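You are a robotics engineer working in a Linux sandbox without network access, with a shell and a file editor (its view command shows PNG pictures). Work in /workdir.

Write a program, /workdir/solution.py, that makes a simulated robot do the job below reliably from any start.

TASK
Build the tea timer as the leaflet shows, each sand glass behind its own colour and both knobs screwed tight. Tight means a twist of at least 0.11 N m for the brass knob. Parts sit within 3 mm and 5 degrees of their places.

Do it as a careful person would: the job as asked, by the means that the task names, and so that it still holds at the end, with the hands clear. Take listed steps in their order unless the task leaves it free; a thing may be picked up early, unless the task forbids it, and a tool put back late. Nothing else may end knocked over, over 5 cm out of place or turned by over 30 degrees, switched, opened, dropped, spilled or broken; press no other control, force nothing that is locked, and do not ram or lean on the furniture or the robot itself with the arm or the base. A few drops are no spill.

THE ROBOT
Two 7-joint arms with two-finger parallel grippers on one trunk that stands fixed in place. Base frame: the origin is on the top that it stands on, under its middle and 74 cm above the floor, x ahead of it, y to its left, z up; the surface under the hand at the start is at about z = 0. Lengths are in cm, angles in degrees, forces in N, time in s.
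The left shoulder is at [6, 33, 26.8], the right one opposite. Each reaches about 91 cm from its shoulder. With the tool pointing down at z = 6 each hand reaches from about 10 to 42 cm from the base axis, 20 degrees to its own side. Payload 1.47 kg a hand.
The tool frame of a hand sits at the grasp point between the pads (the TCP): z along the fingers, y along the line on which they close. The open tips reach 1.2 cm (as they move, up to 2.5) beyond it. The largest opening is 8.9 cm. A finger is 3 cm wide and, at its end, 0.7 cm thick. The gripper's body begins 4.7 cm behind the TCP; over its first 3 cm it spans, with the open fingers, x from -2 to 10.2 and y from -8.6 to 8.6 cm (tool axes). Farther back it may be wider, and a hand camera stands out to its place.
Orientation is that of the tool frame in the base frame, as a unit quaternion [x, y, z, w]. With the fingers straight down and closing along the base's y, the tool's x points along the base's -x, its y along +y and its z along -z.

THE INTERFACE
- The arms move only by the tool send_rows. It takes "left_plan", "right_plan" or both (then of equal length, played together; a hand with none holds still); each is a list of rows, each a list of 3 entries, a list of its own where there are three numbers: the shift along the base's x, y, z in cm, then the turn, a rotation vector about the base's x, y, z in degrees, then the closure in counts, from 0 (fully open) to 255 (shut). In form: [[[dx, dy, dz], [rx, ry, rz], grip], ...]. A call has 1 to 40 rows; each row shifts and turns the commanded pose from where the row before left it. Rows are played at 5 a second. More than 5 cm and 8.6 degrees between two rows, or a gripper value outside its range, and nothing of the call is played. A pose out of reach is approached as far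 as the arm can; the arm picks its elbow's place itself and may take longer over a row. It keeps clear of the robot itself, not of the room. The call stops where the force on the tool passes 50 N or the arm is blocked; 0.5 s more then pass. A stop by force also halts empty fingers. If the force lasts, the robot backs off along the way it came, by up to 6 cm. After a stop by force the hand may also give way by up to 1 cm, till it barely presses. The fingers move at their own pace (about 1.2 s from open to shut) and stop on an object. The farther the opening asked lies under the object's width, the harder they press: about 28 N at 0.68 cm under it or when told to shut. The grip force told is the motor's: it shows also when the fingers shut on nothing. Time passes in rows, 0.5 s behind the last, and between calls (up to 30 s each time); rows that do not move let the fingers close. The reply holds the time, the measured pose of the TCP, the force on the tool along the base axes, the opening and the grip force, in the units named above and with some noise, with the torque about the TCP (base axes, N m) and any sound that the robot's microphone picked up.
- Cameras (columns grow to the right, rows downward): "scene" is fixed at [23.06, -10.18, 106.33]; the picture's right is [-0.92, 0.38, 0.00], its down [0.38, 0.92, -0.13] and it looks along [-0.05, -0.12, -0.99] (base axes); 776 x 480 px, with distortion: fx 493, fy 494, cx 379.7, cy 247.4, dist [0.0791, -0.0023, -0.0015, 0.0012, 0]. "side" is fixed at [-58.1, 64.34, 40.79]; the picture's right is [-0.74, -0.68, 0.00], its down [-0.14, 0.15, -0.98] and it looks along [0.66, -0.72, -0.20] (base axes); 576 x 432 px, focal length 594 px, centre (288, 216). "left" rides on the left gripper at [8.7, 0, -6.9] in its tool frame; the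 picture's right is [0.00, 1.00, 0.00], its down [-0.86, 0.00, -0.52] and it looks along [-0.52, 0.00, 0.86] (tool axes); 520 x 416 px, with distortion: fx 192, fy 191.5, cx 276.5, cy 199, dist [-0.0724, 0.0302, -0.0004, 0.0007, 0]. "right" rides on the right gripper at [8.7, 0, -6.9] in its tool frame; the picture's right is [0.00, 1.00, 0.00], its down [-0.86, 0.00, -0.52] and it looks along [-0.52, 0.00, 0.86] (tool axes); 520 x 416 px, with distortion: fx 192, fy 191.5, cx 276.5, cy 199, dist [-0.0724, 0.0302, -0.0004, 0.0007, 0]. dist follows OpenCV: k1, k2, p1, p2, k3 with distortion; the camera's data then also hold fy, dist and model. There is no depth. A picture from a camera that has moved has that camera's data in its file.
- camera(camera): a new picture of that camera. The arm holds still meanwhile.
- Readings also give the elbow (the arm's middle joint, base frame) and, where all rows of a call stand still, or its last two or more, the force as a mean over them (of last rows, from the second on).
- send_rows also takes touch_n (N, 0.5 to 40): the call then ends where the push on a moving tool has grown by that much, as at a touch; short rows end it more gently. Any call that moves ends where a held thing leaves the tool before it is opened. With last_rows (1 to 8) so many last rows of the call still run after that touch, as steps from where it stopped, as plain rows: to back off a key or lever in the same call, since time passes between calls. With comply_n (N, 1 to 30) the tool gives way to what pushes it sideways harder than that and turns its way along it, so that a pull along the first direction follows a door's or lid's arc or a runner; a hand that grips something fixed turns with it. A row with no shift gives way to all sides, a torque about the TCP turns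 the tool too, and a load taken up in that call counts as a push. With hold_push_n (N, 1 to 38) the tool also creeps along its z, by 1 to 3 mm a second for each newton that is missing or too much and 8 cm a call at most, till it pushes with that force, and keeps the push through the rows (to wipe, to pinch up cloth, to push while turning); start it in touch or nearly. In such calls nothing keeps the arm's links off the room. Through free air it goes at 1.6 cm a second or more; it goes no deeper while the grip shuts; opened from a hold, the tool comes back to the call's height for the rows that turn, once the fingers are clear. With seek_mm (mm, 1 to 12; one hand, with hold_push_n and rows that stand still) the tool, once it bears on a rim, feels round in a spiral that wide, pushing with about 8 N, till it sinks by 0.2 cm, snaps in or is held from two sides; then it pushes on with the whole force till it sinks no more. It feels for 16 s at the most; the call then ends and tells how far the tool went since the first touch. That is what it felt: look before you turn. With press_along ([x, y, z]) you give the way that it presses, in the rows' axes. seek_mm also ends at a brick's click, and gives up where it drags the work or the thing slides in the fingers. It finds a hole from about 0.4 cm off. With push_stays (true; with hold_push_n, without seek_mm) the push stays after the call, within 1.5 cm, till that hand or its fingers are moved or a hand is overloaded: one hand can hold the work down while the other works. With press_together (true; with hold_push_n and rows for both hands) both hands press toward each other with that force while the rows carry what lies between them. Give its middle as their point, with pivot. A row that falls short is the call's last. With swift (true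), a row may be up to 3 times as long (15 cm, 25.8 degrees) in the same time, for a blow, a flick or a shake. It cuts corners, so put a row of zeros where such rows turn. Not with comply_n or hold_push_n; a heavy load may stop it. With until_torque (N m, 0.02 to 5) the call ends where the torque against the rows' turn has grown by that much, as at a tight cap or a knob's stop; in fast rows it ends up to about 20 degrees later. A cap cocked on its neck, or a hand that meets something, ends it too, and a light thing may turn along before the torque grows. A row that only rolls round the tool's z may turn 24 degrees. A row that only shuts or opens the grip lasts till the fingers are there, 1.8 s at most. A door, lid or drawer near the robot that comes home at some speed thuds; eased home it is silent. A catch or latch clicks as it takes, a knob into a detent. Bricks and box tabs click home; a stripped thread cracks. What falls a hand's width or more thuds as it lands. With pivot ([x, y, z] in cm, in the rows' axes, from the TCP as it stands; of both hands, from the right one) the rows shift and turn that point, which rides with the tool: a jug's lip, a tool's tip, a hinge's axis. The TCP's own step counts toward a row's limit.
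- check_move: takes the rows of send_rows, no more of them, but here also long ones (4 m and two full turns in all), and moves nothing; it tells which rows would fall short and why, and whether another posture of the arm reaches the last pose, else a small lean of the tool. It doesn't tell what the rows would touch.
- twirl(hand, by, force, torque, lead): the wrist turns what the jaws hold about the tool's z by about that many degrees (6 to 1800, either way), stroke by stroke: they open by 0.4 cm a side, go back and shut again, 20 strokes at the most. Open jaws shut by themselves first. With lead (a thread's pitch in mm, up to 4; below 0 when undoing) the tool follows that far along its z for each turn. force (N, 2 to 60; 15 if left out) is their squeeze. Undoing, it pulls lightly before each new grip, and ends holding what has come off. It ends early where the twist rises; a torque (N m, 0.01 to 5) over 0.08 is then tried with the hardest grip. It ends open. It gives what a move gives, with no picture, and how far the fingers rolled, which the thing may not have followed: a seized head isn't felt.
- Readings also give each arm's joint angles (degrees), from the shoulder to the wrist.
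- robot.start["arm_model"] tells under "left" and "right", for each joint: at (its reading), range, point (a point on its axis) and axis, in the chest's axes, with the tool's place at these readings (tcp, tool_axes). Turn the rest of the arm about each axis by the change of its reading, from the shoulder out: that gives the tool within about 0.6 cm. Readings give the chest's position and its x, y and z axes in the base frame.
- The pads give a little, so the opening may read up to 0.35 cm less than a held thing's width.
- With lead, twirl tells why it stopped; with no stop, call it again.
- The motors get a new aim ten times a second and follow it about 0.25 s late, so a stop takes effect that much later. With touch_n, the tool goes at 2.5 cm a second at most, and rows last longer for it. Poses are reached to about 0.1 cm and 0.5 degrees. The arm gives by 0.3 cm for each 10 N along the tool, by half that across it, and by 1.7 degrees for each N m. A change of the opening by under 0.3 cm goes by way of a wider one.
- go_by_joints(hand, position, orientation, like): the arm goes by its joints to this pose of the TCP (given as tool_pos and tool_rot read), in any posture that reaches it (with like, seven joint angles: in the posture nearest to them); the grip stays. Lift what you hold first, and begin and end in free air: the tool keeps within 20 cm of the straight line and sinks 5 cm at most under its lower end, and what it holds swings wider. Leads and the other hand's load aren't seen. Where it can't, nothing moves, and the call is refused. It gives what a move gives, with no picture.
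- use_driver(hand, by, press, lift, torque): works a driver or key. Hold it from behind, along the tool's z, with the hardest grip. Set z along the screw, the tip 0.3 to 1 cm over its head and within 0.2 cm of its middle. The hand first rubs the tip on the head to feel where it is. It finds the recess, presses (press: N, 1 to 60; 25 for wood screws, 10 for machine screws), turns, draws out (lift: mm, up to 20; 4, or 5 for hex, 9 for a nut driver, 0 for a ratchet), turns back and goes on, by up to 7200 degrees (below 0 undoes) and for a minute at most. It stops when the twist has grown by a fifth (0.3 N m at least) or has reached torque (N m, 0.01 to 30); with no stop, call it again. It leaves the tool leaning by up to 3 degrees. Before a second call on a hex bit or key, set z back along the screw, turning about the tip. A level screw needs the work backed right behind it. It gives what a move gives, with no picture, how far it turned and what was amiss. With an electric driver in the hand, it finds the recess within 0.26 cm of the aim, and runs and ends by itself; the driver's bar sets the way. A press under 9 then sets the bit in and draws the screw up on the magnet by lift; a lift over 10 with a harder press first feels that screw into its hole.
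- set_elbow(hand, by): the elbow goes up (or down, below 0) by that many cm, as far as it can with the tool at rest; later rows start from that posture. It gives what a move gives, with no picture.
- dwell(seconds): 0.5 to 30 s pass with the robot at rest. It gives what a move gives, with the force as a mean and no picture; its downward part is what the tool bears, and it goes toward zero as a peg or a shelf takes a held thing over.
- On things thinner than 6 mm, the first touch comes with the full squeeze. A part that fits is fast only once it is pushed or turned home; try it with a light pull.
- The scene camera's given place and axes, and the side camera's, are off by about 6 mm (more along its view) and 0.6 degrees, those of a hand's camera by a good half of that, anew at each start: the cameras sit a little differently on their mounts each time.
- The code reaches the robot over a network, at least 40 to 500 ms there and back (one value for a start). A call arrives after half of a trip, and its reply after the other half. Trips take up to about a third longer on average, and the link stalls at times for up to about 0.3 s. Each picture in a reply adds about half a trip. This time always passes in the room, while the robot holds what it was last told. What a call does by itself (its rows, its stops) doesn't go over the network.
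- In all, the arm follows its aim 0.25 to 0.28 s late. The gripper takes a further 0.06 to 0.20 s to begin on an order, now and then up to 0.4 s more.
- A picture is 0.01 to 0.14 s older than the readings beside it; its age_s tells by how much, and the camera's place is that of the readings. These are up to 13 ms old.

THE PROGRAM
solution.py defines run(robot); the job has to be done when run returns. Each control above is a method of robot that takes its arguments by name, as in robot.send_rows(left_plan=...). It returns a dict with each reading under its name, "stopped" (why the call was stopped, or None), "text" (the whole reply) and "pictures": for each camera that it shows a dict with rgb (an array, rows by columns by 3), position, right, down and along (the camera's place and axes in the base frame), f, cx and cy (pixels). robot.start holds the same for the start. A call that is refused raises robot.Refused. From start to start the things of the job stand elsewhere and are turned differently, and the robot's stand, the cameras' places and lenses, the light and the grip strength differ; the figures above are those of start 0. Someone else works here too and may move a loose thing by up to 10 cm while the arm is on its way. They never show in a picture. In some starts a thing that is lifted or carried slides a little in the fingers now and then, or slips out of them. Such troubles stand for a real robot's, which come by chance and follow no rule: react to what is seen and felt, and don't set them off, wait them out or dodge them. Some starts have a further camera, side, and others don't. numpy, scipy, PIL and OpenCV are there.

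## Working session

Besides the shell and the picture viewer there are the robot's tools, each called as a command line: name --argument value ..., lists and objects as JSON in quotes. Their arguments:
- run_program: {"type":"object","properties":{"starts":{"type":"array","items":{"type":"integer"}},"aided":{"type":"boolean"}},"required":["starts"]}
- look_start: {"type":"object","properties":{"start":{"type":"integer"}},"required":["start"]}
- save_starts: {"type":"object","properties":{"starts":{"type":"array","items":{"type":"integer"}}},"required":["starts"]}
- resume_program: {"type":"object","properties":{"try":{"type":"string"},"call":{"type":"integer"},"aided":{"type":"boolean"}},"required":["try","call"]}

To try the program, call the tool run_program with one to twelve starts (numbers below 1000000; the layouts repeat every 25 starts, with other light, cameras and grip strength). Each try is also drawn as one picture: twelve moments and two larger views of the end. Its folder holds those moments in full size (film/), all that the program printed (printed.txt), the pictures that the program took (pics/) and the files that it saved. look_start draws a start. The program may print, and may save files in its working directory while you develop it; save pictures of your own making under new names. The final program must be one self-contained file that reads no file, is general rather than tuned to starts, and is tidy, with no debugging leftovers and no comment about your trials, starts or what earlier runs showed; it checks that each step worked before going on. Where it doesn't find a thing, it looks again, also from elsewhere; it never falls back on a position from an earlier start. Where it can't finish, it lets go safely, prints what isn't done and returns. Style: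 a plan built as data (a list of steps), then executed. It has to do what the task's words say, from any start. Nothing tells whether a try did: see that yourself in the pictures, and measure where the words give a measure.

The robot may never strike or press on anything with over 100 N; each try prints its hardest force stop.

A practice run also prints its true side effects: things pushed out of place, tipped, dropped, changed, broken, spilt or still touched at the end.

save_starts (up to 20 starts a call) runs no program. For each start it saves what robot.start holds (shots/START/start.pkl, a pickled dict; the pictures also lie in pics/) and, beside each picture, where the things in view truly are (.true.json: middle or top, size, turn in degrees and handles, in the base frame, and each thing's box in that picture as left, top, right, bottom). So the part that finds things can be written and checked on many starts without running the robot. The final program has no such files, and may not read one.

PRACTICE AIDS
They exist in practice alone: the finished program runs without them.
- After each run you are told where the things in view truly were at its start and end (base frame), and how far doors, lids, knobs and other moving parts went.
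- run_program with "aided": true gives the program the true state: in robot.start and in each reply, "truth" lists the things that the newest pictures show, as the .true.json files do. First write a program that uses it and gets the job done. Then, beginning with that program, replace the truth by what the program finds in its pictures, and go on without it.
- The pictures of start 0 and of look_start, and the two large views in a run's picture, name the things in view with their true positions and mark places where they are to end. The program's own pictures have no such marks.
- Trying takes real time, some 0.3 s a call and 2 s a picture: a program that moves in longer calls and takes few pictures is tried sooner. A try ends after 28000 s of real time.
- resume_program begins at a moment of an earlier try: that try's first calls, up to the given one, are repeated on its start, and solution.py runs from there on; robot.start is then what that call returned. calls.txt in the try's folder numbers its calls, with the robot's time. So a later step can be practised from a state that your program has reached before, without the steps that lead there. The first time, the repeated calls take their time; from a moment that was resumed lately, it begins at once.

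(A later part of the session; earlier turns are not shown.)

View /workdir/runs/046_start20000/film.png

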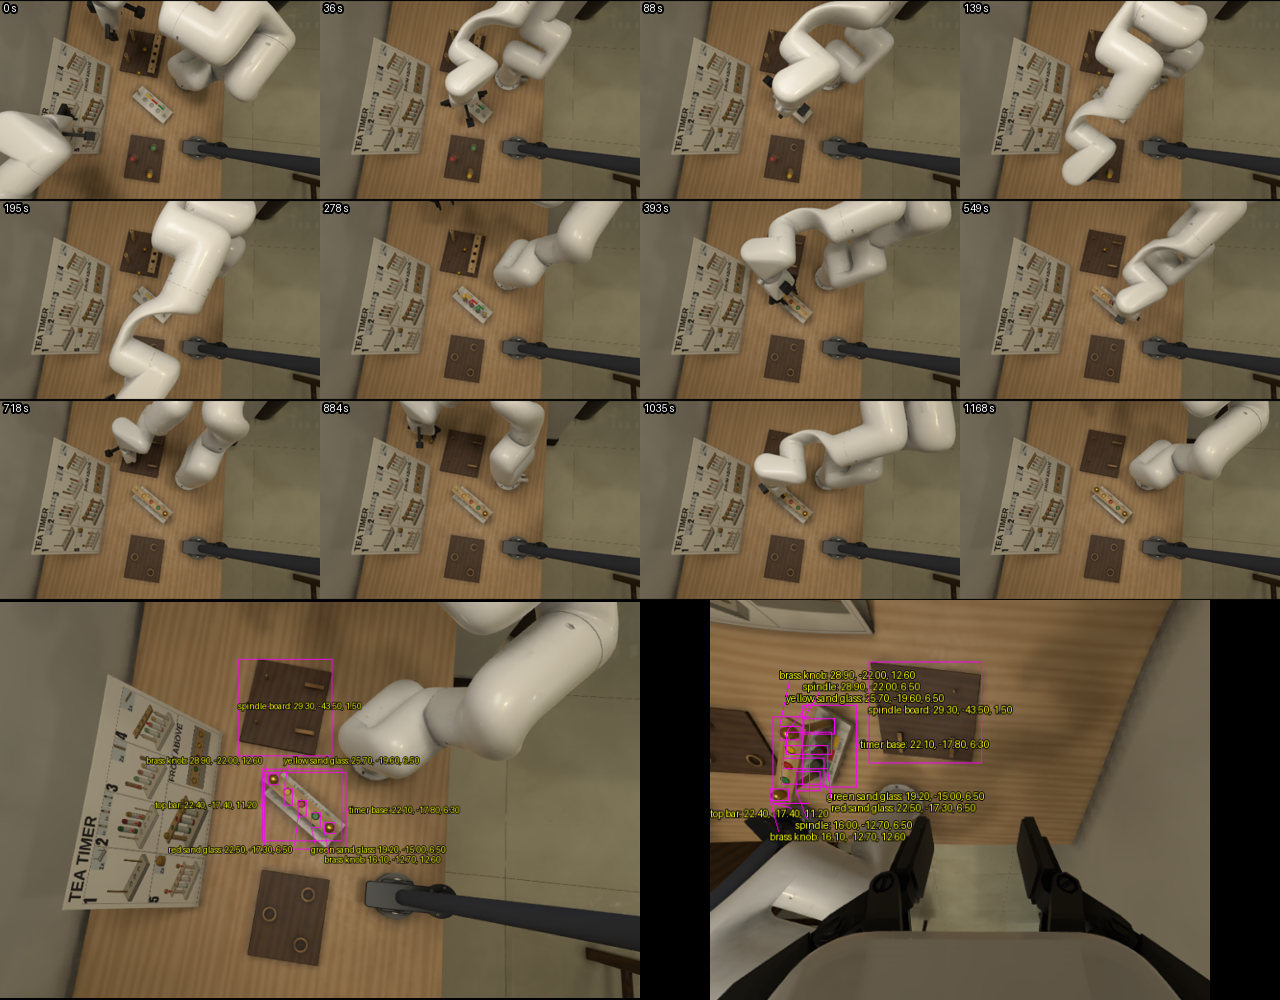

